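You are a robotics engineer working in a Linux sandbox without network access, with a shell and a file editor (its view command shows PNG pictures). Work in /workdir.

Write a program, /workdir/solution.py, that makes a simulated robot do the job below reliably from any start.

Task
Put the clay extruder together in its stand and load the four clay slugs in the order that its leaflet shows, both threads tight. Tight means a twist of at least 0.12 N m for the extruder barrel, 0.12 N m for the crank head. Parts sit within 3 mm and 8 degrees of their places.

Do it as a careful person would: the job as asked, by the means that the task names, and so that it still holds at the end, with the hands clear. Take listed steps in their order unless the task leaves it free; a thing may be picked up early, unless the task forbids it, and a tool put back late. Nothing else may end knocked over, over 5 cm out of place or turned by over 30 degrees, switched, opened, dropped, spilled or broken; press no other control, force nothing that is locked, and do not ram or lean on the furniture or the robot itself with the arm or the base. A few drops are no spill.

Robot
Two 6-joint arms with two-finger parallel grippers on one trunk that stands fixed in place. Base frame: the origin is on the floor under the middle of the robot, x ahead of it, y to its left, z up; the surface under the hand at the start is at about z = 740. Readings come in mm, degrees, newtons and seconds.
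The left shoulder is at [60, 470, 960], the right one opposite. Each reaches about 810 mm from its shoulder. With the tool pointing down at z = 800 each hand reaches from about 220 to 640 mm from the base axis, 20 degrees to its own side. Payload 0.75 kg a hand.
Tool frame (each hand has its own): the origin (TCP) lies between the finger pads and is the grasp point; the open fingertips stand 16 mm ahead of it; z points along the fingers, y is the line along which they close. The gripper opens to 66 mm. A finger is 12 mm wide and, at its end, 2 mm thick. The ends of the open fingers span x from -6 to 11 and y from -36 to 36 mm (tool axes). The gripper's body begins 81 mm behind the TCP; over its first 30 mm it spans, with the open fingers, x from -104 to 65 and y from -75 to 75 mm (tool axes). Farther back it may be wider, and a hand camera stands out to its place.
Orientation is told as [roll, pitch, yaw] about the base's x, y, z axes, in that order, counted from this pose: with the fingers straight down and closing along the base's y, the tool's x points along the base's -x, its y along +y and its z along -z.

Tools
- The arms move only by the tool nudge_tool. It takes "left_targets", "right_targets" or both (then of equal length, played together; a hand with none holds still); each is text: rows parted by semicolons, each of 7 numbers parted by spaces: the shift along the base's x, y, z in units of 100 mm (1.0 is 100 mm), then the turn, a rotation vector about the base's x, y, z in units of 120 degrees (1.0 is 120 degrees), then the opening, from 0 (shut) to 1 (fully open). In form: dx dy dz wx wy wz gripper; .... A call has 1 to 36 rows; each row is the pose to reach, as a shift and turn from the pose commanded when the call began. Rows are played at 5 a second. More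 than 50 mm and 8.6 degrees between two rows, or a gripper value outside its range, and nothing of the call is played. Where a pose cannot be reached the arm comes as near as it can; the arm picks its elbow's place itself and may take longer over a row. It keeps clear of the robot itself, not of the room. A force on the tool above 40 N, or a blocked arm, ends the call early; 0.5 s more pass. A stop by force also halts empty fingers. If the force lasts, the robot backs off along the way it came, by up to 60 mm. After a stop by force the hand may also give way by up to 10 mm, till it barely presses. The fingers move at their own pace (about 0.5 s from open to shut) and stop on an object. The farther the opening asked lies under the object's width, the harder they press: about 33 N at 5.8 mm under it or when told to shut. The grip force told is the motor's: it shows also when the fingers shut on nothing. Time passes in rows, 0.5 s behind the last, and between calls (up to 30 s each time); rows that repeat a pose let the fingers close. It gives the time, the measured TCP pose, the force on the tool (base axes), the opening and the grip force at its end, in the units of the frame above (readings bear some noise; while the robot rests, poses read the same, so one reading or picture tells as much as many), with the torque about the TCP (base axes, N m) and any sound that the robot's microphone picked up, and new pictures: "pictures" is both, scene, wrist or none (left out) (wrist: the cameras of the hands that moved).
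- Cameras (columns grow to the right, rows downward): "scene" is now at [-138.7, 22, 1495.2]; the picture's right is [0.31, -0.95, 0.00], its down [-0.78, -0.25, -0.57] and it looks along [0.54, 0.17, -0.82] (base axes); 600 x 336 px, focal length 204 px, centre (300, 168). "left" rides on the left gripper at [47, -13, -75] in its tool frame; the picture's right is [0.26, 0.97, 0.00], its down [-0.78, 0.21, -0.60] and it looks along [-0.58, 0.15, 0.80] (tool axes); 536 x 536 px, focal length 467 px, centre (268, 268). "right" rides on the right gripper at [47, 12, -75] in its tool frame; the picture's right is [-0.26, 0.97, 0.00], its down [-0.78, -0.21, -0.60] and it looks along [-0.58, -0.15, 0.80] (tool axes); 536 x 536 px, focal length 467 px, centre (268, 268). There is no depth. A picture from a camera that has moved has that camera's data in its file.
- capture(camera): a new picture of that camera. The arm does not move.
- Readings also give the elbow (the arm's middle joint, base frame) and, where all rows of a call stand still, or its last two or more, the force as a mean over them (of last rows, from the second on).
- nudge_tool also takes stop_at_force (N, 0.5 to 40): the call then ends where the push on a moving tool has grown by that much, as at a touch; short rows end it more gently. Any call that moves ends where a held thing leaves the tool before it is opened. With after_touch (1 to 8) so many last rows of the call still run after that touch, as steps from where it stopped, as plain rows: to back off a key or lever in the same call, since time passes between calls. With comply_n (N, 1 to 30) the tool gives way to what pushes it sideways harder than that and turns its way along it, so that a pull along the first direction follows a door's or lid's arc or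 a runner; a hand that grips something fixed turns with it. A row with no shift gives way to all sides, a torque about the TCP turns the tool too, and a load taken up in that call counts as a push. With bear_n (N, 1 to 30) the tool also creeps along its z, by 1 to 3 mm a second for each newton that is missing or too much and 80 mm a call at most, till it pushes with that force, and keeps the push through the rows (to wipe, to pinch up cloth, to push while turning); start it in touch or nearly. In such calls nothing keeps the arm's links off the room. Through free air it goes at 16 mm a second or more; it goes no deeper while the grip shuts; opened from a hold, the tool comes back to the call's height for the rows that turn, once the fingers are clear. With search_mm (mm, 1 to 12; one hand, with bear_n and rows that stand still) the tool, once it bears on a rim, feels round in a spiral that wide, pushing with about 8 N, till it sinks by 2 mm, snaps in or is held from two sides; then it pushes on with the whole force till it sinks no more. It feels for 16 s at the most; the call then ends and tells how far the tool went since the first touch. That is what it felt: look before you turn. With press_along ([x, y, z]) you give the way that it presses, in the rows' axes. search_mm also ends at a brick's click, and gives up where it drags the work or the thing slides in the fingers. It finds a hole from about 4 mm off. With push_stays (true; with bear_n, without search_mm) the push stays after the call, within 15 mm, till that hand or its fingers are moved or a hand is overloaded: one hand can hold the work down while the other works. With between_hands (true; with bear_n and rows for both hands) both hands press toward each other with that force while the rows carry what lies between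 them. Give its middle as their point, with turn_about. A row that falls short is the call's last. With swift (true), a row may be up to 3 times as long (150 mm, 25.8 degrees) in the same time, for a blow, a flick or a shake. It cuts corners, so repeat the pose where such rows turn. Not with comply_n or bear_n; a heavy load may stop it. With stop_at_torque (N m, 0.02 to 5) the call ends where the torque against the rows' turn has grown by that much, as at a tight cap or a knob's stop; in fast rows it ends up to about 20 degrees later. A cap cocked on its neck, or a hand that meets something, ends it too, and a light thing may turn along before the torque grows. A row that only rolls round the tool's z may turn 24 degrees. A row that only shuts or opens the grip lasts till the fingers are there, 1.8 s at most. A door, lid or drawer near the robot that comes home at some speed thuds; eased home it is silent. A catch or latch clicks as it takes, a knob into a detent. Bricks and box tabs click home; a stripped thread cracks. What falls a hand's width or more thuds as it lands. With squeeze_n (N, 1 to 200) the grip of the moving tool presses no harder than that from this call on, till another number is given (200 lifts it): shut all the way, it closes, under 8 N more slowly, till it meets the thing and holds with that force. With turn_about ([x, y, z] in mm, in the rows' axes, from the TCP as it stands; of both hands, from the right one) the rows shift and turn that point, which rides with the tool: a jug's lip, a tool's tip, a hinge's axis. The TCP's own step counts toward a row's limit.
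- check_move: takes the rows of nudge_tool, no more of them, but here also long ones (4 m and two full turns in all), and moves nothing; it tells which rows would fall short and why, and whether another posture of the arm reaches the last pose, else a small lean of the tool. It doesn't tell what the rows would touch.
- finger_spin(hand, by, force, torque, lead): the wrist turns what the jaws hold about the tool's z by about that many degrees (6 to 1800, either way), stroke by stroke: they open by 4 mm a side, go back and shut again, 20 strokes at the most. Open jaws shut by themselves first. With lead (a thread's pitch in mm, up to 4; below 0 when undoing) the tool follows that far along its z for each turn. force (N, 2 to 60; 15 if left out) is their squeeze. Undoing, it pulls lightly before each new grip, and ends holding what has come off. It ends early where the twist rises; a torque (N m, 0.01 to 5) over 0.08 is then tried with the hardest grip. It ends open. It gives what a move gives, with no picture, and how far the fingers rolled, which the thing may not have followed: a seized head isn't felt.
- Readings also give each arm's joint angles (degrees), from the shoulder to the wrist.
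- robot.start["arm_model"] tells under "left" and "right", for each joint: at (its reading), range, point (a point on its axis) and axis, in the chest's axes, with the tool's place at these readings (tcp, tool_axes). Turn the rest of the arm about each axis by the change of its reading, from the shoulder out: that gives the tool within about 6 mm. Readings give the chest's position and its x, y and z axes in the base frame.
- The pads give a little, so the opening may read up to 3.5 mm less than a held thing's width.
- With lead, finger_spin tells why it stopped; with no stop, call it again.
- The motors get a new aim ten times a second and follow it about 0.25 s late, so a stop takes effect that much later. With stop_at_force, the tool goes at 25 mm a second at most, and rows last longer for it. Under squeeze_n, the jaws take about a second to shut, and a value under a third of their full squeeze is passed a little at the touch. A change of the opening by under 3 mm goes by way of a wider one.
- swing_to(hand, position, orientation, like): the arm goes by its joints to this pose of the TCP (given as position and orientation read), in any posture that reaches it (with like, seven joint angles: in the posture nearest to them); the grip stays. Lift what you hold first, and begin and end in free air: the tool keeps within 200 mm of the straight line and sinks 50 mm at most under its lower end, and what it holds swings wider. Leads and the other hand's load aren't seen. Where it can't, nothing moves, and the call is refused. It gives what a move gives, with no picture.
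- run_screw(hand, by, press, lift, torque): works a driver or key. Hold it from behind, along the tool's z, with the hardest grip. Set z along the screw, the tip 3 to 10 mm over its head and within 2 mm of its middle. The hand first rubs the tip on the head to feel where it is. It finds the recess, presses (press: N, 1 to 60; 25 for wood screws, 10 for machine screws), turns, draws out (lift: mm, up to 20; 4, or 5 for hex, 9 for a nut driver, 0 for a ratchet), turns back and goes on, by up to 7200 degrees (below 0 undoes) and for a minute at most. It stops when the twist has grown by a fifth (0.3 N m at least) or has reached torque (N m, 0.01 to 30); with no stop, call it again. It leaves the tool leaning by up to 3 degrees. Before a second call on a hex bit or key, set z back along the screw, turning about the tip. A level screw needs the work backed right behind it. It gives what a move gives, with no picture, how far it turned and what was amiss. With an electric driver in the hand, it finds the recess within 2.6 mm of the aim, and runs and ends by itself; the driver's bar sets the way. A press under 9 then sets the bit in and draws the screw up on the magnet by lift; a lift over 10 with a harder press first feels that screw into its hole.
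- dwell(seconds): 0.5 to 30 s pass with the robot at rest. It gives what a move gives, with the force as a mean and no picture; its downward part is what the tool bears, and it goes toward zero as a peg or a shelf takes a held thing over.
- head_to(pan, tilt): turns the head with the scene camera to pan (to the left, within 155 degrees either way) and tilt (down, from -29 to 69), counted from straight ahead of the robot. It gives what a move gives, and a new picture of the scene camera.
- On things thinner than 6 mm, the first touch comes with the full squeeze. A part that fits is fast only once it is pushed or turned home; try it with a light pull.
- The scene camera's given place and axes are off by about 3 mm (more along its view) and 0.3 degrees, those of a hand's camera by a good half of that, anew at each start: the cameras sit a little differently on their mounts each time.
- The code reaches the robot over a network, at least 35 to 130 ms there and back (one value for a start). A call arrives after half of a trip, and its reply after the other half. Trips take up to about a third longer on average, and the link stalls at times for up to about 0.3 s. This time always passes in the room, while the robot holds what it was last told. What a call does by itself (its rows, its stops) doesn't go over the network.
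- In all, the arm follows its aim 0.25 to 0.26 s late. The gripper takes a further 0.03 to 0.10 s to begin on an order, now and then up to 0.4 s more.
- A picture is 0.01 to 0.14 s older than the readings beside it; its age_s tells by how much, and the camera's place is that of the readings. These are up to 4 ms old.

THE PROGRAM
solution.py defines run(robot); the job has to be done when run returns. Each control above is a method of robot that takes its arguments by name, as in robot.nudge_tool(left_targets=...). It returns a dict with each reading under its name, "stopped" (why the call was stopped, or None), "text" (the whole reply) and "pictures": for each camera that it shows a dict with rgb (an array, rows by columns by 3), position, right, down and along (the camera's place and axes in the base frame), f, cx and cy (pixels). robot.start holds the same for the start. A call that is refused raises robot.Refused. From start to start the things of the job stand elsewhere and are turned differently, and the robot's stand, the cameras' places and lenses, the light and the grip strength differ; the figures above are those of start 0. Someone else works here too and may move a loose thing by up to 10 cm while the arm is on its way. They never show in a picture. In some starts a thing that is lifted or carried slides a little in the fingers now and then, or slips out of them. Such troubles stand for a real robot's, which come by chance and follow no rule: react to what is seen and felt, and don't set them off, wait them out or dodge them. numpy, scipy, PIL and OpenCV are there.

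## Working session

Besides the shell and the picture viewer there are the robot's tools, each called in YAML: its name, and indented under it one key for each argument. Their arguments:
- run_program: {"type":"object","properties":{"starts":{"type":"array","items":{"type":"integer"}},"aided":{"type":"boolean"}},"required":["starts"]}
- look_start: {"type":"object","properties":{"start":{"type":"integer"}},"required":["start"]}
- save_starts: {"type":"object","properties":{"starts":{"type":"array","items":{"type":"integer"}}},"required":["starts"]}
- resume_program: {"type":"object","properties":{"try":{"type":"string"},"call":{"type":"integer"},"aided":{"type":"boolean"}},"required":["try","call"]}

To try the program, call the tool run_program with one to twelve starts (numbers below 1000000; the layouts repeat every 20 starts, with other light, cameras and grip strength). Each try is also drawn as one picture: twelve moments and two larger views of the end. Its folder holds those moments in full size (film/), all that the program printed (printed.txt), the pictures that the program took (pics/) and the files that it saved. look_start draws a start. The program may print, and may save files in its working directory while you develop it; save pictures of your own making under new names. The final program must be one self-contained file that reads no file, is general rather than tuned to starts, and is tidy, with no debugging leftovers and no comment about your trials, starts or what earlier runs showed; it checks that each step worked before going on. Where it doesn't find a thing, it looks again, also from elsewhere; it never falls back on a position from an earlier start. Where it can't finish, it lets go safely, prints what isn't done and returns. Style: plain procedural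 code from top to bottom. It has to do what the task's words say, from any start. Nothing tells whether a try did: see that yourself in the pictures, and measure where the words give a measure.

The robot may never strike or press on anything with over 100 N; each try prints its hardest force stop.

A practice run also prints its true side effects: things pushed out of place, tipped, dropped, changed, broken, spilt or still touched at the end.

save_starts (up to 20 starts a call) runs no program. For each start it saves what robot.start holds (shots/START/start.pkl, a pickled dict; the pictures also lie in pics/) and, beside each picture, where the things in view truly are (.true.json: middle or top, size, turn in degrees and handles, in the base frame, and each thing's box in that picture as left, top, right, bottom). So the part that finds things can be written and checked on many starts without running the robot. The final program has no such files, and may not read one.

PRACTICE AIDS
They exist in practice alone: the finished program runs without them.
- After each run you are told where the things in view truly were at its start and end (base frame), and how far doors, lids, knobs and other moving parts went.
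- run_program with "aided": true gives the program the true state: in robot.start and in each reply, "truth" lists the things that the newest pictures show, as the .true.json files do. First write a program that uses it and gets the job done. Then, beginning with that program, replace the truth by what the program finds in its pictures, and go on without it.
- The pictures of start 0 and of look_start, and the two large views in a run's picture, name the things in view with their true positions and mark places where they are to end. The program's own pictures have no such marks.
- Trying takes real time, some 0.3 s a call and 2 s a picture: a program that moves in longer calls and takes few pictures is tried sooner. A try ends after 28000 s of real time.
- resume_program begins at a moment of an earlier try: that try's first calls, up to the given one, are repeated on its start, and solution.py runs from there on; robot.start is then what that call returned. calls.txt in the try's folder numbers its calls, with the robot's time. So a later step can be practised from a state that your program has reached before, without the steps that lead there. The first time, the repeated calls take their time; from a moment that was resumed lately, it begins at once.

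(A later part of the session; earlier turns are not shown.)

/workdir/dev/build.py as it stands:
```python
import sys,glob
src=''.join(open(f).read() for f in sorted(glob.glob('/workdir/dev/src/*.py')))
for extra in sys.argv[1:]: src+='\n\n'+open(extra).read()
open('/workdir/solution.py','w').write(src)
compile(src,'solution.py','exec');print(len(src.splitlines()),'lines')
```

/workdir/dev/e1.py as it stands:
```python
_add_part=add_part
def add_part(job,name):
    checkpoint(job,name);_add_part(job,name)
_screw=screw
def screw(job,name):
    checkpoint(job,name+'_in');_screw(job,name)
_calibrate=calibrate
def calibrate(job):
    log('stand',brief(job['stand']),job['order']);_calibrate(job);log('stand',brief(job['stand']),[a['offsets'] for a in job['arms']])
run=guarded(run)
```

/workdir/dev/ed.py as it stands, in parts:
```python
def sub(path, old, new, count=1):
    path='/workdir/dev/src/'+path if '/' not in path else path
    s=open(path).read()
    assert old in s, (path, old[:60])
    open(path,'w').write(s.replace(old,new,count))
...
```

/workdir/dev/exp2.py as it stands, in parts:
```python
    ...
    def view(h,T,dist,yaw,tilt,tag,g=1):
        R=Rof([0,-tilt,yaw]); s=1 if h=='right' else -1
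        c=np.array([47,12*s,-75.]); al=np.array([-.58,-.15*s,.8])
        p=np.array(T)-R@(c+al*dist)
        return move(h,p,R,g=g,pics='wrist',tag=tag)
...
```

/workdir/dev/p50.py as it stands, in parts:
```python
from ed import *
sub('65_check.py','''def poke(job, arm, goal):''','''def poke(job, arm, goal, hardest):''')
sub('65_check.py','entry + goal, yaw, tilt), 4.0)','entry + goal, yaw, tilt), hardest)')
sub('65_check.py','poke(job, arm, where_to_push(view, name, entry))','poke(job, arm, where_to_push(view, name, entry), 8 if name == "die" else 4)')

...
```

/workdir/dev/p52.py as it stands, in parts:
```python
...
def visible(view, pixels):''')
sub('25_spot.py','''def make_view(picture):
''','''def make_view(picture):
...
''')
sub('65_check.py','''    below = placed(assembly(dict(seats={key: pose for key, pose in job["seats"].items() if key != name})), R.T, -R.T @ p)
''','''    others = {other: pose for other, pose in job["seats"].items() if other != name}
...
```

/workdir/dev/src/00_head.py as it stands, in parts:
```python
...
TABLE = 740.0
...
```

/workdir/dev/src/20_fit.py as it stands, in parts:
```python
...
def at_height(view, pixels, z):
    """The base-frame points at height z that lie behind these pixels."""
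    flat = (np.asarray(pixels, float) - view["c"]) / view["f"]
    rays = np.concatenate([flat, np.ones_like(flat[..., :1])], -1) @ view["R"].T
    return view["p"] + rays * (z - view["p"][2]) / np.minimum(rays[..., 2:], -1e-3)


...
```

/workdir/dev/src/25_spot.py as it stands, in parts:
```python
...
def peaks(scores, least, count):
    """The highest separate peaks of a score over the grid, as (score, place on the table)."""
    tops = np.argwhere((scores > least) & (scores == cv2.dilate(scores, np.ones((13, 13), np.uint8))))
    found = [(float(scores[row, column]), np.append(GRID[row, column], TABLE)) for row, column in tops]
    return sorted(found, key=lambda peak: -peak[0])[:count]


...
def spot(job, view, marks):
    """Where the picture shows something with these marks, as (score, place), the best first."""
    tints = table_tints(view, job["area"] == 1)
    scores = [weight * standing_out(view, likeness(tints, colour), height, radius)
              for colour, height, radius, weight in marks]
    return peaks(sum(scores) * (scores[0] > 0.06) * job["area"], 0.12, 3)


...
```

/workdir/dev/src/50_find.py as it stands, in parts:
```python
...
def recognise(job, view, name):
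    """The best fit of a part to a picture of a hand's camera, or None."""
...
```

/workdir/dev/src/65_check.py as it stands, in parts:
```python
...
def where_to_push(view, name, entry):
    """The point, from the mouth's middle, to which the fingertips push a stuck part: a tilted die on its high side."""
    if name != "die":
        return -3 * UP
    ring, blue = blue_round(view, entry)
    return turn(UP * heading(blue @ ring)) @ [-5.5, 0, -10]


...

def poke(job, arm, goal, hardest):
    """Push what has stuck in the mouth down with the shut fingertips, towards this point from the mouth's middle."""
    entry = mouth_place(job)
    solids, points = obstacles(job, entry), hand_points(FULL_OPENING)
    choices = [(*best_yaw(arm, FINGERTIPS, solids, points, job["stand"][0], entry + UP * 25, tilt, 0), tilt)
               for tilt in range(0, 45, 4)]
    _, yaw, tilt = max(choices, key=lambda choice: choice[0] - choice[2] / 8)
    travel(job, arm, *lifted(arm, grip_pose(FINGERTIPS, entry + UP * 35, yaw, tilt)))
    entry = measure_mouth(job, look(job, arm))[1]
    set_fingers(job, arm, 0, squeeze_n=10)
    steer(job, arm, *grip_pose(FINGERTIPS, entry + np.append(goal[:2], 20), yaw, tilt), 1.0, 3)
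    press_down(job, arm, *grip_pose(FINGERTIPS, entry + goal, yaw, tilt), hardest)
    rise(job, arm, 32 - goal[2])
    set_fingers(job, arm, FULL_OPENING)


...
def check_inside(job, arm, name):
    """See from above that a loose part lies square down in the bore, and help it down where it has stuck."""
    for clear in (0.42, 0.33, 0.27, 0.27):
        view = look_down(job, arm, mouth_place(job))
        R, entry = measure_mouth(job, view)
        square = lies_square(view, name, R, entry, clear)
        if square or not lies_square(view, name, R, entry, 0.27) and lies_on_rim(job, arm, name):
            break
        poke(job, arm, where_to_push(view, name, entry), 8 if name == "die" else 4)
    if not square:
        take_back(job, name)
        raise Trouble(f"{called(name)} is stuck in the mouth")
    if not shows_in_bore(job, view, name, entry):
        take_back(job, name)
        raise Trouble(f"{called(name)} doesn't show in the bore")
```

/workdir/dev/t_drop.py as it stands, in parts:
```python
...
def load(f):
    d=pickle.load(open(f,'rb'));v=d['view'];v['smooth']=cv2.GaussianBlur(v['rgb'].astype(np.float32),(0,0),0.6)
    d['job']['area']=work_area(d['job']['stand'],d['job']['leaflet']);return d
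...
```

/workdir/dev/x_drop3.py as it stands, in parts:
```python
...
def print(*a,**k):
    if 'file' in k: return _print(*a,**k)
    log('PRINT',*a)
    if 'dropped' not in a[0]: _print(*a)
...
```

```bash
cd /workdir/dev && cat > p54.py <<'E'
from ed import *
sub('25_spot.py','''    """Where the picture shows something with these marks, as (score, place), the best first."""''','''    """Where the picture shows something with these marks, as (score, place): the best, then those near its middle."""''')
sub('25_spot.py','''    return peaks(sum(scores) * (scores[0] > 0.06) * job["area"], 0.12, 3)
''','''    found, middle = peaks(sum(scores) * (scores[0] > 0.06) * job["area"], 0.12, 10), at_height(view, view["c"], TABLE)
    return found[:3] + [peak for peak in found[3:] if np.linalg.norm(peak[1] - middle) < 80][:1]
''')
sub('65_check.py','def poke(job, arm, goal, hardest):','def poke(job, arm, goal):')
sub('65_check.py','entry + goal, yaw, tilt), hardest)','entry + goal, yaw, tilt), 4)')
sub('65_check.py','poke(job, arm, where_to_push(view, name, entry), 8 if name == "die" else 4)','poke(job, arm, where_to_push(view, name, entry))')
E
python3 p54.py && cd .. && cat dev/src/20_fit.py dev/src/35_clear.py && cat > dev/an63.py <<'E'
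import sys,glob,pickle,cv2,numpy as np
for f in sorted(glob.glob('dev/src/*.py')): exec(open(f).read())
d='runs/041_start283';job=pickle.load(open(glob.glob(d+'/ck/*black.pkl')[0],'rb'))
for n in (438,440,442,466):
    v=pickle.load(open(sorted(glob.glob(d+'/views/%04d_*.pkl'%n))[0],'rb'));v['smooth']=cv2.GaussianBlur(v['rgb'].astype(np.float32),(0,0),0.6)
    f=recognise(job,v,'black');print(n,at_height(v,v['c'],TABLE).round(),f and (f['p'].round(1),f['share']))
E
python3 dev/an63.py
```

```text
# ---------------------------------------------------------------- fitting shapes to pictures

def project(view, points):
    """Pixel coordinates of base-frame points."""
    local = (np.asarray(points, float) - view["p"]) @ view["R"]
    return local[..., :2] / np.maximum(local[..., 2:], 1.0) * view["f"] + view["c"]


def at_height(view, pixels, z):
    """The base-frame points at height z that lie behind these pixels."""
    flat = (np.asarray(pixels, float) - view["c"]) / view["f"]
    rays = np.concatenate([flat, np.ones_like(flat[..., :1])], -1) @ view["R"].T
    return view["p"] + rays * (z - view["p"][2]) / np.minimum(rays[..., 2:], -1e-3)


def sample(image, pixels):
    """An image's values at a two-dimensional array of pixel coordinates."""
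    pixels = np.asarray(pixels, np.float32)
    return cv2.remap(image, pixels[..., 0], pixels[..., 1], cv2.INTER_LINEAR, borderMode=cv2.BORDER_REPLICATE)


def seen_at(view, image, points):
    """The values that an image of this view has at a list of base-frame points."""
    return sample(image, project(view, points)[None])[0]


def visible(view, pixels):
    """Which pixels lie inside the picture and are not covered by the hand or its load."""
    rows, columns = view["covered"].shape
    u, v = np.round(pixels).astype(int).T
    inside = (u > 3) & (v > 3) & (u < columns - 4) & (v < rows - 4)
    return inside & (view["covered"][np.clip(v, 0, rows - 1), np.clip(u, 0, columns - 1)] == 0)


def outlines(view, shape, R, p):
    """The lines of a shape that may show as edges: each solid's silhouette, then the creases."""
    lines = []
    for points in shape["solids"]:
        order = cv2.convexHull(project(view, points @ R.T + p).astype(np.float32), returnPoints=False)[:, 0]
        lines.append(points[np.append(order, order[0])])
    return lines + shape["creases"]


def edge_points(view, shape, R, p, spacing=4.0):
    """Visible points along a shape's edges: in its own frame, in pixels, their normals, and their lines."""
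    points, normals, owners = [], [], []
    for owner, line in enumerate(outlines(view, shape, R, p)):
        steps = np.diff(project(view, line @ R.T + p), axis=0)
        lengths = np.linalg.norm(steps, axis=1) + 1e-9
        ends = np.cumsum(lengths)
        along = np.arange(spacing / 2, min(ends[-1], 4000.0), spacing)
        k = np.searchsorted(ends, along)
        points.append(line[k + 1] - (line[k + 1] - line[k]) * ((ends[k] - along) / lengths[k])[:, None])
        normals.append(steps[k][:, ::-1] * [1, -1] / lengths[k, None])
        owners.append(np.full(len(k), owner))
    points, normals, owners = np.vstack(points), np.vstack(normals), np.concatenate(owners)
    pixels = project(view, points @ R.T + p)
    keep = visible(view, pixels)
    points, pixels, normals, owners = points[keep], pixels[keep], normals[keep], owners[keep]
    to_eye = R.T @ (view["p"] - p) - points
    keep = np.ones(len(points), bool)
    for planes in shape["planes"]:
        facing = to_eye @ planes[:, :3].T
        cross = -(points @ planes[:, :3].T + planes[:, 3] + 0.15) / np.where(np.abs(facing) < 1e-9, 1e-9, facing)
        keep &= np.where(facing < 0, cross, 0).max(1).clip(0) >= np.where(facing >= 0, cross, 1).min(1)
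    return points[keep], pixels[keep], normals[keep], owners[keep]


def edge_profiles(view, pixels, normals, reach):
    """Offsets along each normal, and how clear an edge lies at each of them (0 to 1)."""
    offsets = np.arange(-reach - 1.5, reach + 1.6, 0.5)
    line = pixels[:, None] + offsets[None, :, None] * normals[:, None]
    sideways = normals[:, None, ::-1] * [1, -1]
    colour = sum(sample(view["smooth"], line + k * sideways) for k in (-1.5, 0.0, 1.5)) / 3
    change = np.linalg.norm(colour[:, 4:] - colour[:, :-4], axis=2)
    before, middle, after = change[:, :-2], change[:, 1:-1], change[:, 2:]
    peak = (middle >= before) & (middle > after)
    shift = 0.25 * (before - after) / np.minimum(before - 2 * middle + after, -1e-6)
    contrast = middle / (colour[:, 3:-3].mean(2) + 25)
    return offsets[3:-3] + np.where(peak, shift, 0), peak * contrast ** 2 / (contrast ** 2 + 0.12 ** 2)


def best_shift(view, pixels, normals, reach):
    """The shift in pixels that lays the most edge points on edges."""
    _, clear = edge_profiles(view, pixels, normals, int(reach * 1.5))
    clear = cv2.GaussianBlur(clear.astype(np.float32), (11, 1), 2.5)
    grid = np.arange(-reach, reach + 0.1, 1.5)
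    shifts = np.stack(np.meshgrid(grid, grid), -1).reshape(-1, 2)
    index = np.round(shifts @ normals.T * 2 + (clear.shape[1] - 1) / 2).astype(int)
    score = clear[np.arange(len(pixels)), index.clip(0, clear.shape[1] - 1)].sum(1)
    return shifts[np.argmax(score * (1 - 0.1 * (shifts ** 2).sum(1) / reach ** 2))]


def fit_shape(view, shape, R, p, spread, search=0):
    """Move a shape from the pose R, p until its edges lie on those of the picture.

    spread: how far the pose may be off (mm along, then degrees about, the base axes).
    search: how many pixels off it may be at first.
    Gives the pose, the share of edge points that met an edge, their number, and the covariance.
    """
    R_given, p_given = R, np.array(p, float)
    p = p_given.copy()
    spread = np.maximum(spread, 1e-3)
    prior = np.diag(1.0 / spread ** 2)
    result = dict(R=R, p=p, share=0.0, count=0, cov=np.linalg.inv(prior))
    for reach, widths in ((search, ()), (8, (4, 3, 2)), (5, (2, 1.5, 1)), (3, (1, 0.8, 0.7))):
        points, pixels, normals, _ = edge_points(view, shape, R, p)
        if len(points) < 12:
            return result
        if not widths:
            if reach:
                middle = R @ points.mean(0) + p
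                slope = (project(view, middle + np.diag(spread[:3])) - project(view, middle)).T
                p = p + spread[:3] * (np.linalg.pinv(slope) @ best_shift(view, pixels, normals, reach))
            continue
        offsets, clear = edge_profiles(view, pixels, normals, reach)
        for width in np.repeat(widths, 2):
            arms = points @ R.T
            local = (arms + p - view["p"]) @ view["R"]
            flat = local[:, :2] / local[:, 2:]
            moved = ((flat * view["f"] + view["c"] - pixels) * normals).sum(1)
            slope = np.c_[normals, -(flat * normals).sum(1)] * view["f"] / local[:, 2:] @ view["R"].T
            jacobian = np.c_[slope, np.radians(np.cross(arms, slope))]
            gaps = offsets - moved[:, None]
            match = clear * np.exp(-0.5 * (gaps / width) ** 2)
            total = match.sum(1) + 1e-9
            weight = total / (total + 0.25) / (4 * width ** 2)
            information = jacobian.T * weight @ jacobian + prior
            drift = np.r_[p - p_given, turn_of(R @ R_given.T)]
            step = np.linalg.solve(information, jacobian.T @ (weight * (match * gaps).sum(1) / total) - prior @ drift)
            R, p = turn(step[3:]) @ R, p + step[:3]
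    met = (clear * (np.abs(gaps) < 1.3)).max(1)
    return dict(R=R, p=p, share=float(np.minimum(2 * met, 1).mean()), count=len(points), cov=np.linalg.inv(information))


def cover(view, shape, R, p, margin=5):
    """Mark the part of the picture that a shape hides."""
    for points in shape["solids"]:
        hull = cv2.convexHull(project(view, points @ R.T + p).clip(-9000, 9000).astype(np.int32))
        cv2.fillConvexPoly(view["covered"], hull, 1)
        cv2.polylines(view["covered"], [hull], True, 1, 2 * margin)


# ---------------------------------------------------------------- keeping clear

# A finger's cross-sections, as (z, x from, x to, y from, y to), with y counted from its pad.
FINGER = np.array([(16, -2, 8, 0, 1.75), (-24, -15.9, 15.9, 3.7, 19.5), (-60, -28.4, 23, 7, 35.5)])
# The boxes that hold the rest of the hand: its rail, its camera, the mount behind and the wrist.
HAND_PARTS = [((-35, -75, -111), (35, 75, -81)), ((35, -28, -150), (65, 28, -68)),
              ((-104, -28, -140), (-50, 28, -83)), ((-40, -40, -200), (40, 40, -120))]
SAG = 10.0


def fingers(opening):
    """The shape of both fingers, in the tool's frame."""
    corners = np.array([(x, y + opening / 2, row[0]) for row in FINGER for x in row[1:3] for y in row[3:]])
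    return make_shape([corners, corners * [1, -1, 1]])


def skin(low, high):
    """Points over the faces of a box, close enough together that no part fits between them."""
    points = np.array(list(itertools.product(*(np.linspace(a, b, int((b - a) / 20) + 2) for a, b in zip(low, high)))))
    return points[((points == low) | (points == high)).any(1)]


def hand_points(opening):
    """Points over the outside of the hand, in the tool's frame."""
    heights = np.arange(16, -70, -12)
    rows = np.transpose([np.interp(-heights, -FINGER[:, 0], column) for column in FINGER.T])
    edges = np.array([(x, y + opening / 2, row[0]) for row in rows for x in np.linspace(*row[1:3], 3) for y in row[3:]])
    return np.vstack([edges, edges * [1, -1, 1]] + [skin(*corners) for corners in HAND_PARTS])


def load_points(load):
    """The corners of a held part, in the tool's frame."""
    return np.vstack(PARTS[load["name"]]["shape"]["solids"]) @ load["R"].T + load["p"]


def bulk(points):
    """The faces of an upright prism round these points."""
    normals = np.vstack([loop(1, 0, 12)[:-1], UP, -UP])
    return np.c_[normals, -(points @ normals.T).max(0)]


def obstacles(job, apart_from=None):
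    """The faces of all solids that stand about, but for things at these places, and where each solid's faces begin."""
    things = [(solid, *job["stand"]) for solid in assembly(job)["solids"]] + job["clutter"]
    things += [(np.vstack(PARTS[name]["shape"]["solids"]), *pose) for name, pose in job["places"].items()]
    solids = [bulk(points @ R.T + p) for points, R, p in things
              if apart_from is None or np.linalg.norm((p - apart_from)[..., :2], axis=-1).min() > 26]
    solids += placed(LEAFLET, *job["leaflet"])["planes"] + placed(NEIGHBOURS, np.eye(3), job["leaflet"][1])["planes"]
    solids += BASE["planes"]
    return np.vstack(solids), np.cumsum([0] + [len(planes) for planes in solids[:-1]])


def clearance(solids, points):
    """How far these points keep off the solids, at the least."""
    planes, firsts = solids
    return np.maximum.reduceat(points @ planes[:, :3].T + planes[:, 3], firsts, axis=1).min()


def comfort(arm, solids, points, R, p):
    """How well a pose suits: up to 10 with room to spare, under 0 if out of reach or in touch with something."""
    room = min(slack(arm, R, p), 10.0)
    if room < 0:
        return room
    over_table = (points[points[:, 2] < -25] @ R[2]).min() + p[2] - TABLE
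    return min(room, 0.7 * over_table, 0.7 * clearance(solids, points @ R.T + p))


def outward(arm, place):
    """The heading from the arm's shoulder to a place."""
    return heading(place - arm["shoulder"])


def lifted(arm, pose, z=0.0):
    """The pose raised to at least this height, and leaned as far as the arm's reach asks for."""
    R, p = pose[0], np.append(pose[1][:2], max(pose[1][2], z))
    axis = turn(UP * outward(arm, p))[:, 1]
    for angle in range(70):
        leaned = turn(-angle * axis) @ R
        if inverse(arm, leaned, p)[2] > 16:
            break
    return leaned, p


def travel(job, arm, R, p, opening=None):
    """Go to a pose, over whatever stands in the way."""
    start, goal = tool_pose(arm), (R, p)
    solids, points = obstacles(job), hand_points(FULL_OPENING)
    if arm["load"]:
        points = np.vstack([points, load_points(arm["load"])[::5]])
    ways = []
    for z in np.arange(min(start[1][2], goal[1][2]), TABLE + 330, 20):
        high_start, high_goal = lifted(arm, start, z), lifted(arm, goal, z)
        across = by_joints(arm, high_start, high_goal, 30.0 if arm["load"] else 40.0)
        sweep = [(points @ S.T + q - UP * SAG, trunk_room(arm, S, q))
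                 for S, q in by_joints(arm, high_start, high_goal, 20.0)]
        room = min(min(clearance(solids, swept), swept[:, 2].min() - TABLE, 5 * off_base) for swept, off_base in sweep)
        ways.append((room, straight(start, high_start, 20.0) + across + straight(high_goal, goal, 20.0)))
        if room > 20:
            break
    arm["trim"] = np.zeros(6)
    move(job, arm, commands(arm, max(ways, key=lambda way: way[0])[1]), opening)


def park(job, arm):
    """Take the hand to its own side, out of the head camera's view and the other arm's way."""
    goal = pointing(0, 0), np.array([330, arm["shoulder"][1], TABLE + 260])
    if np.linalg.norm(arm["read"][1] - goal[1]) < 60:
        return
    if job["stand"]:
        travel(job, arm, *goal)
    else:
        move(job, arm, commands(arm, by_joints(arm, arm["read"], goal, 40.0)))
438 [293. -22. 740.] (array([285.1,  17.9, 738.9]), np.float32(0.9530143))
440 [359.  36. 740.] (array([285.3,  17.7, 738.7]), np.float32(0.9572032))
442 [304. -18. 740.] (array([285. ,  17.5, 738.7]), np.float32(0.9726659))
466 [303. -21. 740.] (array([285.1,  17.5, 738.8]), np.float32(0.9672067))
```

```bash
cd /workdir && awk 'length>120' dev/src/*.py; python3 dev/build.py dev/dbg.py dev/e1.py && df -h /workdir | tail -1
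```

```text
1949 lines
/dev/vda        252G   16G   66G  20% /
```

run_program:
  starts: [300,302,304,305,307,309,310,312,314,315,317,318]

```text
start 300: the program ran to its end; ended at 1198 s after 627 calls; force stops 0; side effects: none; picture: runs/043_start300/film.png
truly, at the start (base frame, mm): extruder nozzle middle [539.0, 13.0, 749.0], turned 169.0 degrees; die disc middle [497.0, -235.0, 757.0], turned -88.0 degrees; purple clay slug middle [379.0, -153.0, 747.0], turned -7.0 degrees; white clay slug middle [370.0, 121.0, 747.0], turned -46.0 degrees; black clay slug middle [413.0, 156.0, 747.0], turned -100.0 degrees; extruder barrel middle [552.0, -161.0, 783.0], turned -97.0 degrees; crank head middle [485.0, 137.0, 779.0], turned 54.0 degrees; label middle [393.0, 323.0, 802.0], turned -90.0 degrees; extruder stand middle [425.0, -15.0, 765.0], turned -90.0 degrees; label stand middle [395.0, 323.0, 771.0], turned -90.0 degrees; die rest middle [497.0, -235.0, 747.0], turned -88.0 degrees; oval teal stone middle [365.0, -335.0, 745.0], turned -90.0 degrees; purple teardrop stone middle [398.0, -384.0, 745.0], turned -115.0 degrees; pink mailer right inner wall middle [343.0, 413.0, 741.0], turned to -0.0 degrees (shut 90.0, open 0.0); extruder leaflet middle [696.0, 1.0, 873.0], turned -93.0 degrees; pink mailer right wall top middle [343.0, 444.0, 741.0], turned to -0.0 degrees (shut 90.0, open 0.0)
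truly, at the end (base frame, mm): extruder nozzle middle [425.0, -15.0, 791.0], turned 148.0 degrees; extruder barrel middle [425.0, -15.0, 833.0], turned -40.0 degrees; crank head middle [425.0, -15.0, 905.0], turned 40.0 degrees; label middle [393.0, 323.0, 802.0], turned -90.0 degrees; pink mailer right outer wall middle [343.0, 475.0, 741.0], turned to -0.0 degrees (shut 90.0, open 0.0); brass necklace middle [394.0, -540.0, 753.0], turned -90.0 degrees; pink mailer right inner wall middle [343.0, 413.0, 741.0], turned to -0.0 degrees (shut 90.0, open 0.0); small daisy stone middle [330.0, -382.0, 745.0], turned -70.0 degrees; setting pad middle [395.0, -540.0, 745.0], turned -90.0 degrees; pink mailer right front ear middle [265.0, 484.0, 741.0], turned to -0.0 degrees (shut 90.0, open 0.0); pink mailer right back ear middle [421.0, 484.0, 741.0], turned to 0.0 degrees (shut 90.0, open 0.0); purple teardrop stone middle [398.0, -384.0, 745.0], turned -115.0 degrees; label stand middle [395.0, 323.0, 771.0], turned -90.0 degrees; pink mailer middle [343.0, 585.0, 741.0], turned -90.0 degrees; oval teal stone middle [365.0, -335.0, 745.0], turned -90.0 degrees; pink mailer front wall middle [263.0, 585.0, 741.0], turned to 0.0 degrees (shut 90.0, open 0.0)
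truly, parts that move: pink mailer right inner wall turns from 90 (shut) to 0 (open) degrees: -0 at the start, -0 to -0 on the way, -0 at the end; pink mailer right wall top turns from 90 (shut) to 0 (open) degrees: -0 at the start, -0 to -0 on the way, -0 at the end; pink mailer right outer wall turns from 90 (shut) to 0 (open) degrees: -0 at the start, -0 to -0 on the way, -0 at the end; pink mailer right front ear turns from 90 (shut) to 0 (open) degrees: -0 at the start, -0 to -0 on the way, -0 at the end; pink mailer right back ear turns from 90 (shut) to 0 (open) degrees: 0 at the start, 0 to 0 on the way, 0 at the end; pink mailer front wall turns from 90 (shut) to 0 (open) degrees: 0 at the start, 0 to 0 on the way, 0 at the end; pink mailer back wall turns from 90 (shut) to 0 (open) degrees: -0 at the start, -0 to -0 on the way, -0 at the end; pink mailer right lid wing turns from 90 (shut) to 0 (open) degrees: 0 at the start, 0 to 0 on the way, 0 at the end
The extruder is put together and loaded, and both threads are tight.

start 302: the program ran to its end; ended at 1211 s after 643 calls; force stops 0; side effects: none; picture: runs/043_start302/film.png
truly, at the start (base frame, mm): extruder nozzle middle [534.0, 231.0, 749.0], turned -48.0 degrees; die disc middle [573.0, -113.0, 757.0], turned -110.0 degrees; brass piston middle [413.0, -71.0, 748.0], turned 168.0 degrees; extruder barrel middle [351.0, -195.0, 783.0], turned 142.0 degrees; crank head middle [350.0, 110.0, 779.0], turned -121.0 degrees; label middle [443.0, 423.0, 802.0], turned -90.0 degrees; label stand middle [445.0, 423.0, 771.0], turned -90.0 degrees; extruder stand middle [475.0, 85.0, 765.0], turned -90.0 degrees; pink mailer right inner wall middle [393.0, 513.0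, 741.0], turned to -0.0 degrees (shut 90.0, open 0.0); pink mailer right wall top middle [393.0, 544.0, 741.0], turned to -0.0 degrees (shut 90.0, open 0.0); oval teal stone middle [415.0, -235.0, 745.0], turned -90.0 degrees; pink mailer right outer wall middle [393.0, 575.0, 741.0], turned to -0.0 degrees (shut 90.0, open 0.0); pink mailer right back ear middle [471.0, 584.0, 741.0], turned to 0.0 degrees (shut 90.0, open 0.0); die rest middle [573.0, -113.0, 747.0], turned -110.0 degrees; pink mailer right front ear middle [315.0, 584.0, 741.0], turned to -0.0 degrees (shut 90.0, open 0.0); pink mailer right lid wing middle [553.0, 591.0, 741.0], turned to 0.0 degrees (shut 90.0, open 0.0)
truly, at the end (base frame, mm): extruder nozzle middle [475.0, 85.0, 791.0], turned -32.0 degrees; extruder barrel middle [475.0, 85.0, 833.0], turned 40.0 degrees; crank head middle [475.0, 85.0, 904.0], turned -134.0 degrees; label middle [443.0, 423.0, 802.0], turned -90.0 degrees; label stand middle [445.0, 423.0, 771.0], turned -90.0 degrees; brass necklace middle [444.0, -440.0, 753.0], turned -90.0 degrees; pink mailer right inner wall middle [393.0, 513.0, 741.0], turned to -0.0 degrees (shut 90.0, open 0.0); setting pad middle [445.0, -440.0, 745.0], turned -90.0 degrees; pink mailer right front ear middle [315.0, 584.0, 741.0], turned to -0.0 degrees (shut 90.0, open 0.0); pink mailer right outer wall middle [393.0, 575.0, 741.0], turned to -0.0 degrees (shut 90.0, open 0.0); pink mailer right back ear middle [471.0, 584.0, 741.0], turned to 0.0 degrees (shut 90.0, open 0.0); pink mailer front wall middle [314.0, 685.0, 741.0], turned to 0.0 degrees (shut 90.0, open 0.0); pink mailer middle [393.0, 685.0, 741.0], turned -90.0 degrees; pink mailer right lid wing middle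 [553.0, 591.0, 741.0], turned to 0.0 degrees (shut 90.0, open 0.0); pink mailer back wall middle [473.0, 685.0, 741.0], turned to -0.0 degrees (shut 90.0, open 0.0); pink mailer lid middle [552.0, 685.0, 741.0], turned to -0.0 degrees (shut 90.0, open 0.0)
truly, parts that move: pink mailer right inner wall turns from 90 (shut) to 0 (open) degrees: -0 at the start, -0 to -0 on the way, -0 at the end; pink mailer right wall top turns from 90 (shut) to 0 (open) degrees: -0 at the start, -0 to -0 on the way, -0 at the end; pink mailer right outer wall turns from 90 (shut) to 0 (open) degrees: -0 at the start, -0 to -0 on the way, -0 at the end; pink mailer right back ear turns from 90 (shut) to 0 (open) degrees: 0 at the start, 0 to 0 on the way, 0 at the end; pink mailer right front ear turns from 90 (shut) to 0 (open) degrees: -0 at the start, -0 to -0 on the way, -0 at the end; pink mailer right lid wing turns from 90 (shut) to 0 (open) degrees: 0 at the start, 0 to 0 on the way, 0 at the end; pink mailer front wall turns from 90 (shut) to 0 (open) degrees: 0 at the start, 0 to 0 on the way, 0 at the end; pink mailer back wall turns from 90 (shut) to 0 (open) degrees: -0 at the start, -0 to -0 on the way, -0 at the end
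The extruder is put together and loaded, and both threads are tight.

start 304: the program ran to its end; ended at 1261 s after 670 calls; force stops 0; side effects: none; picture: runs/043_start304/film.png
truly, at the start (base frame, mm): extruder nozzle middle [289.0, -39.0, 749.0], turned -137.0 degrees; die disc middle [474.0, -81.0, 757.0], turned -87.0 degrees; purple clay slug middle [276.0, 276.0, 747.0], turned 175.0 degrees; white clay slug middle [249.0, 113.0, 747.0], turned -48.0 degrees; pink clay slug middle [543.0, 39.0, 747.0], turned -47.0 degrees; black clay slug middle [353.0, 189.0, 747.0], turned 164.0 degrees; brass piston middle [403.0, -156.0, 748.0], turned -103.0 degrees; extruder barrel middle [298.0, 55.0, 783.0], turned -143.0 degrees; crank head middle [459.0, 239.0, 779.0], turned 157.0 degrees; label middle [393.0, 423.0, 802.0], turned -90.0 degrees; label stand middle [395.0, 423.0, 771.0], turned -90.0 degrees; die rest middle [474.0, -81.0, 747.0], turned -87.0 degrees; oval teal stone middle [365.0, -235.0, 745.0], turned -90.0 degrees; extruder stand middle [425.0, 85.0, 765.0], turned -90.0 degrees; round yellow stone middle [430.0, -235.0, 745.0], turned -105.0 degrees; small daisy stone middle [330.0, -282.0, 745.0], turned -70.0 degrees
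truly, at the end (base frame, mm): extruder nozzle middle [425.0, 85.0, 791.0], turned -93.0 degrees; extruder barrel middle [425.0, 85.0, 833.0], turned -141.0 degrees; crank head middle [425.0, 85.0, 904.0], turned -138.0 degrees; label middle [393.0, 423.0, 802.0], turned -90.0 degrees; label stand middle [395.0, 423.0, 771.0], turned -90.0 degrees; brass necklace middle [394.0, -440.0, 753.0], turned -90.0 degrees; setting pad middle [395.0, -440.0, 745.0], turned -90.0 degrees; pink mailer right inner wall middle [343.0, 513.0, 741.0], turned to -0.0 degrees (shut 90.0, open 0.0); pink mailer right wall top middle [343.0, 544.0, 741.0], turned to -0.0 degrees (shut 90.0, open 0.0); pink mailer right outer wall middle [343.0, 575.0, 741.0], turned to -0.0 degrees (shut 90.0, open 0.0); pink mailer right front ear middle [265.0, 584.0, 741.0], turned to -0.0 degrees (shut 90.0, open 0.0); pink mailer right back ear middle [421.0, 584.0, 741.0], turned to 0.0 degrees (shut 90.0, open 0.0); small daisy stone middle [330.0, -282.0, 745.0], turned -70.0 degrees; purple teardrop stone middle [398.0, -284.0, 745.0], turned -115.0 degrees; pink mailer right lid wing middle [503.0, 591.0, 741.0], turned to 0.0 degrees (shut 90.0, open 0.0); pink mailer middle [343.0, 685.0, 741.0], turned -90.0 degrees
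truly, parts that move: pink mailer right inner wall turns from 90 (shut) to 0 (open) degrees: -0 at the start, -0 to -0 on the way, -0 at the end; pink mailer right wall top turns from 90 (shut) to 0 (open) degrees: -0 at the start, -0 to -0 on the way, -0 at the end; pink mailer right outer wall turns from 90 (shut) to 0 (open) degrees: -0 at the start, -0 to -0 on the way, -0 at the end; pink mailer right front ear turns from 90 (shut) to 0 (open) degrees: -0 at the start, -0 to -0 on the way, -0 at the end; pink mailer right back ear turns from 90 (shut) to 0 (open) degrees: 0 at the start, 0 to 0 on the way, 0 at the end; pink mailer right lid wing turns from 90 (shut) to 0 (open) degrees: 0 at the start, 0 to 0 on the way, 0 at the end
The extruder is put together and loaded, and both threads are tight.

start 305: the program ran to its end; ended at 1133 s after 592 calls; force stops 0; side effects: none; picture: runs/043_start305/film.png
truly, at the start (base frame, mm): extruder nozzle middle [531.0, 5.0, 749.0], turned 164.0 degrees; die disc middle [336.0, -91.0, 757.0], turned -115.0 degrees; purple clay slug middle [490.0, 170.0, 747.0], turned 75.0 degrees; white clay slug middle [405.0, -122.0, 747.0], turned 29.0 degrees; pink clay slug middle [320.0, 2.0, 747.0], turned -125.0 degrees; black clay slug middle [333.0, 156.0, 747.0], turned -120.0 degrees; extruder barrel middle [238.0, 74.0, 783.0], turned 2.0 degrees; crank head middle [498.0, -181.0, 779.0], turned 146.0 degrees; die rest middle [336.0, -91.0, 747.0], turned -115.0 degrees; extruder stand middle [425.0, 35.0, 765.0], turned -90.0 degrees; oval teal stone middle [365.0, -285.0, 745.0], turned -90.0 degrees; label middle [393.0, 373.0, 802.0], turned -90.0 degrees; round yellow stone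 middle [430.0, -285.0, 745.0], turned -105.0 degrees; small daisy stone middle [330.0, -332.0, 745.0], turned -70.0 degrees; purple teardrop stone middle [398.0, -334.0, 745.0], turned -115.0 degrees; label stand middle [395.0, 373.0, 771.0], turned -90.0 degrees
truly, at the end (base frame, mm): extruder nozzle middle [425.0, 35.0, 791.0], turned 148.0 degrees; extruder barrel middle [425.0, 35.0, 833.0], turned 126.0 degrees; crank head middle [425.0, 35.0, 904.0], turned 144.0 degrees; label middle [393.0, 373.0, 802.0], turned -90.0 degrees; brass necklace middle [394.0, -490.0, 753.0], turned -90.0 degrees; pink mailer right inner wall middle [343.0, 463.0, 741.0], turned to -0.0 degrees (shut 90.0, open 0.0); pink mailer right wall top middle [343.0, 494.0, 741.0], turned to -0.0 degrees (shut 90.0, open 0.0); label stand middle [395.0, 373.0, 771.0], turned -90.0 degrees; setting pad middle [395.0, -490.0, 745.0], turned -90.0 degrees; pink mailer right outer wall middle [343.0, 525.0, 741.0], turned to -0.0 degrees (shut 90.0, open 0.0); pink mailer right front ear middle [265.0, 534.0, 741.0], turned to -0.0 degrees (shut 90.0, open 0.0); pink mailer right back ear middle [421.0, 534.0, 741.0], turned to 0.0 degrees (shut 90.0, open 0.0); small daisy stone middle [330.0, -332.0, 745.0], turned -70.0 degrees; purple teardrop stone middle [398.0, -334.0, 745.0], turned -115.0 degrees; pink mailer middle [343.0, 635.0, 741.0], turned -90.0 degrees; pink mailer front wall middle [264.0, 635.0, 741.0], turned to 0.0 degrees (shut 90.0, open 0.0)
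truly, parts that move: pink mailer right inner wall turns from 90 (shut) to 0 (open) degrees: -0 at the start, -0 to -0 on the way, -0 at the end; pink mailer right outer wall turns from 90 (shut) to 0 (open) degrees: -0 at the start, -0 to -0 on the way, -0 at the end; pink mailer right front ear turns from 90 (shut) to 0 (open) degrees: -0 at the start, -0 to -0 on the way, -0 at the end; pink mailer right back ear turns from 90 (shut) to 0 (open) degrees: 0 at the start, 0 to 0 on the way, 0 at the end; pink mailer right wall top turns from 90 (shut) to 0 (open) degrees: -0 at the start, -0 to -0 on the way, -0 at the end; pink mailer front wall turns from 90 (shut) to 0 (open) degrees: 0 at the start, 0 to 0 on the way, 0 at the end
Trouble with the black slug: the black slug is no longer where it was
The extruder is put together and loaded, and both threads are tight.

start 307: the program ran to its end; ended at 393 s after 131 calls; force stops 0; side effects: none; picture: runs/043_start307/film.png
truly, at the start (base frame, mm): extruder nozzle middle [298.0, 185.0, 749.0], turned -57.0 degrees; die disc middle [392.0, -37.0, 757.0], turned -73.0 degrees; purple clay slug middle [444.0, 245.0, 747.0], turned 59.0 degrees; pink clay slug middle [453.0, 19.0, 747.0], turned 71.0 degrees; black clay slug middle [559.0, 335.0, 747.0], turned 52.0 degrees; extruder barrel middle [489.0, -67.0, 783.0], turned -6.0 degrees; crank head middle [516.0, 269.0, 779.0], turned -70.0 degrees; die rest middle [392.0, -37.0, 747.0], turned -73.0 degrees; label middle [393.0, 473.0, 802.0], turned -90.0 degrees; oval teal stone middle [365.0, -185.0, 745.0], turned -90.0 degrees; extruder stand middle [425.0, 135.0, 765.0], turned -90.0 degrees; round yellow stone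 middle [430.0, -185.0, 745.0], turned -105.0 degrees; label stand middle [395.0, 473.0, 771.0], turned -90.0 degrees; small daisy stone middle [330.0, -232.0, 745.0], turned -70.0 degrees; purple teardrop stone middle [398.0, -234.0, 745.0], turned -115.0 degrees; pink mailer right inner wall middle [343.0, 563.0, 741.0], turned to -0.0 degrees (shut 90.0, open 0.0)
truly, at the end (base frame, mm): extruder nozzle middle [413.0, 116.0, 800.0], turned -34.0 degrees; extruder barrel middle [489.0, -67.0, 783.0], turned -6.0 degrees; crank head middle [516.0, 269.0, 779.0], turned -70.0 degrees; label middle [393.0, 473.0, 802.0], turned -90.0 degrees; label stand middle [395.0, 473.0, 771.0], turned -90.0 degrees; brass necklace middle [394.0, -390.0, 753.0], turned -90.0 degrees; pink mailer right inner wall middle [343.0, 563.0, 741.0], turned to -0.0 degrees (shut 90.0, open 0.0); setting pad middle [395.0, -390.0, 745.0], turned -90.0 degrees; pink mailer right outer wall middle [343.0, 625.0, 741.0], turned to -0.0 degrees (shut 90.0, open 0.0); pink mailer right front ear middle [265.0, 634.0, 741.0], turned to -0.0 degrees (shut 90.0, open 0.0); pink mailer right back ear middle [421.0, 634.0, 741.0], turned to 0.0 degrees (shut 90.0, open 0.0); small daisy stone middle [330.0, -232.0, 745.0], turned -70.0 degrees; pink mailer right lid wing middle [503.0, 641.0, 741.0], turned to 0.0 degrees (shut 90.0, open 0.0); pink mailer middle [343.0, 735.0, 741.0], turned -90.0 degrees; pink mailer front wall middle [263.0, 735.0, 741.0], turned to 0.0 degrees (shut 90.0, open 0.0); pink mailer back wall middle [423.0, 735.0, 741.0], turned to -0.0 degrees (shut 90.0, open 0.0)
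truly, parts that move: pink mailer right inner wall turns from 90 (shut) to 0 (open) degrees: -0 at the start, -0 to -0 on the way, -0 at the end; pink mailer right outer wall turns from 90 (shut) to 0 (open) degrees: -0 at the start, -0 to -0 on the way, -0 at the end; pink mailer right front ear turns from 90 (shut) to 0 (open) degrees: -0 at the start, -0 to -0 on the way, -0 at the end; pink mailer right back ear turns from 90 (shut) to 0 (open) degrees: 0 at the start, 0 to 0 on the way, 0 at the end; pink mailer right wall top turns from 90 (shut) to 0 (open) degrees: -0 at the start, -0 to -0 on the way, -0 at the end; pink mailer right lid wing turns from 90 (shut) to 0 (open) degrees: 0 at the start, 0 to 0 on the way, 0 at the end; pink mailer front wall turns from 90 (shut) to 0 (open) degrees: 0 at the start, 0 to 0 on the way, 0 at the end; pink mailer back wall turns from 90 (shut) to 0 (open) degrees: -0 at the start, -0 to -0 on the way, -0 at the end
Trouble with the nozzle: the left arm was stopped: stopped in row 15 (left hand): the held thing left the tool; the commanded pose is now the measured one
Trouble with the nozzle: the left arm was stopped: out of reach
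Trouble with the nozzle: the left arm was stopped: out of reach
Trouble with the nozzle: the left arm was stopped: out of reach
Trouble with the nozzle: the left arm was stopped: out of reach
Trouble with the nozzle: the nozzle is no longer where it was
Stopped, because the nozzle could not be put in its place. Not done: the nozzle, the die, the barrel, the purple slug, the white slug, the pink slug, the black slug, the piston, the crank.

start 309: the program ran to its end; ended at 1131 s after 595 calls; force stops 0; side effects: none; picture: runs/043_start309/film.png
truly, at the start (base frame, mm): extruder nozzle middle [538.0, 118.0, 749.0], turned 51.0 degrees; die disc middle [540.0, -14.0, 757.0], turned -74.0 degrees; purple clay slug middle [370.0, 263.0, 747.0], turned -173.0 degrees; white clay slug middle [268.0, 174.0, 747.0], turned -45.0 degrees; pink clay slug middle [262.0, 217.0, 747.0], turned -123.0 degrees; black clay slug middle [556.0, 222.0, 747.0], turned 158.0 degrees; brass piston middle [336.0, 30.0, 748.0], turned 30.0 degrees; extruder barrel middle [341.0, -25.0, 783.0], turned 152.0 degrees; crank head middle [421.0, 242.0, 779.0], turned -178.0 degrees; extruder stand middle [425.0, 85.0, 765.0], turned -90.0 degrees; die rest middle [540.0, -14.0, 747.0], turned -74.0 degrees; label middle [393.0, 423.0, 802.0], turned -90.0 degrees; label stand middle [395.0, 423.0, 771.0], turned -90.0 degrees; small daisy stone middle [330.0, -282.0, 745.0], turned -70.0 degrees; purple teardrop stone middle [398.0, -284.0, 745.0], turned -115.0 degrees; extruder leaflet middle [707.0, 77.0, 873.0], turned -91.0 degrees
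truly, at the end (base frame, mm): extruder nozzle middle [425.0, 85.0, 791.0], turned 28.0 degrees; extruder barrel middle [425.0, 85.0, 833.0], turned 164.0 degrees; crank head middle [425.0, 85.0, 904.0], turned -138.0 degrees; label middle [393.0, 423.0, 802.0], turned -90.0 degrees; label stand middle [395.0, 423.0, 771.0], turned -90.0 degrees; brass necklace middle [394.0, -440.0, 753.0], turned -90.0 degrees; pink mailer right inner wall middle [343.0, 513.0, 741.0], turned to -0.0 degrees (shut 90.0, open 0.0); setting pad middle [395.0, -440.0, 745.0], turned -90.0 degrees; pink mailer right wall top middle [343.0, 544.0, 741.0], turned to -0.0 degrees (shut 90.0, open 0.0); pink mailer right outer wall middle [343.0, 575.0, 741.0], turned to -0.0 degrees (shut 90.0, open 0.0); pink mailer right front ear middle [265.0, 584.0, 741.0], turned to -0.0 degrees (shut 90.0, open 0.0); pink mailer right back ear middle [421.0, 584.0, 741.0], turned to 0.0 degrees (shut 90.0, open 0.0); small daisy stone middle [330.0, -282.0, 745.0], turned -70.0 degrees; purple teardrop stone middle [398.0, -284.0, 745.0], turned -115.0 degrees; pink mailer right lid wing middle [503.0, 591.0, 741.0], turned to 0.0 degrees (shut 90.0, open 0.0); pink mailer middle [343.0, 685.0, 741.0], turned -90.0 degrees
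truly, parts that move: pink mailer right inner wall turns from 90 (shut) to 0 (open) degrees: -0 at the start, -0 to -0 on the way, -0 at the end; pink mailer right wall top turns from 90 (shut) to 0 (open) degrees: -0 at the start, -0 to -0 on the way, -0 at the end; pink mailer right outer wall turns from 90 (shut) to 0 (open) degrees: -0 at the start, -0 to -0 on the way, -0 at the end; pink mailer right front ear turns from 90 (shut) to 0 (open) degrees: -0 at the start, -0 to -0 on the way, -0 at the end; pink mailer right back ear turns from 90 (shut) to 0 (open) degrees: 0 at the start, 0 to 0 on the way, 0 at the end; pink mailer right lid wing turns from 90 (shut) to 0 (open) degrees: 0 at the start, 0 to 0 on the way, 0 at the end
The extruder is put together and loaded, and both threads are tight.

start 310: the program ran to its end; ended at 1246 s after 675 calls; force stops 0; side effects: none; picture: runs/043_start310/film.png
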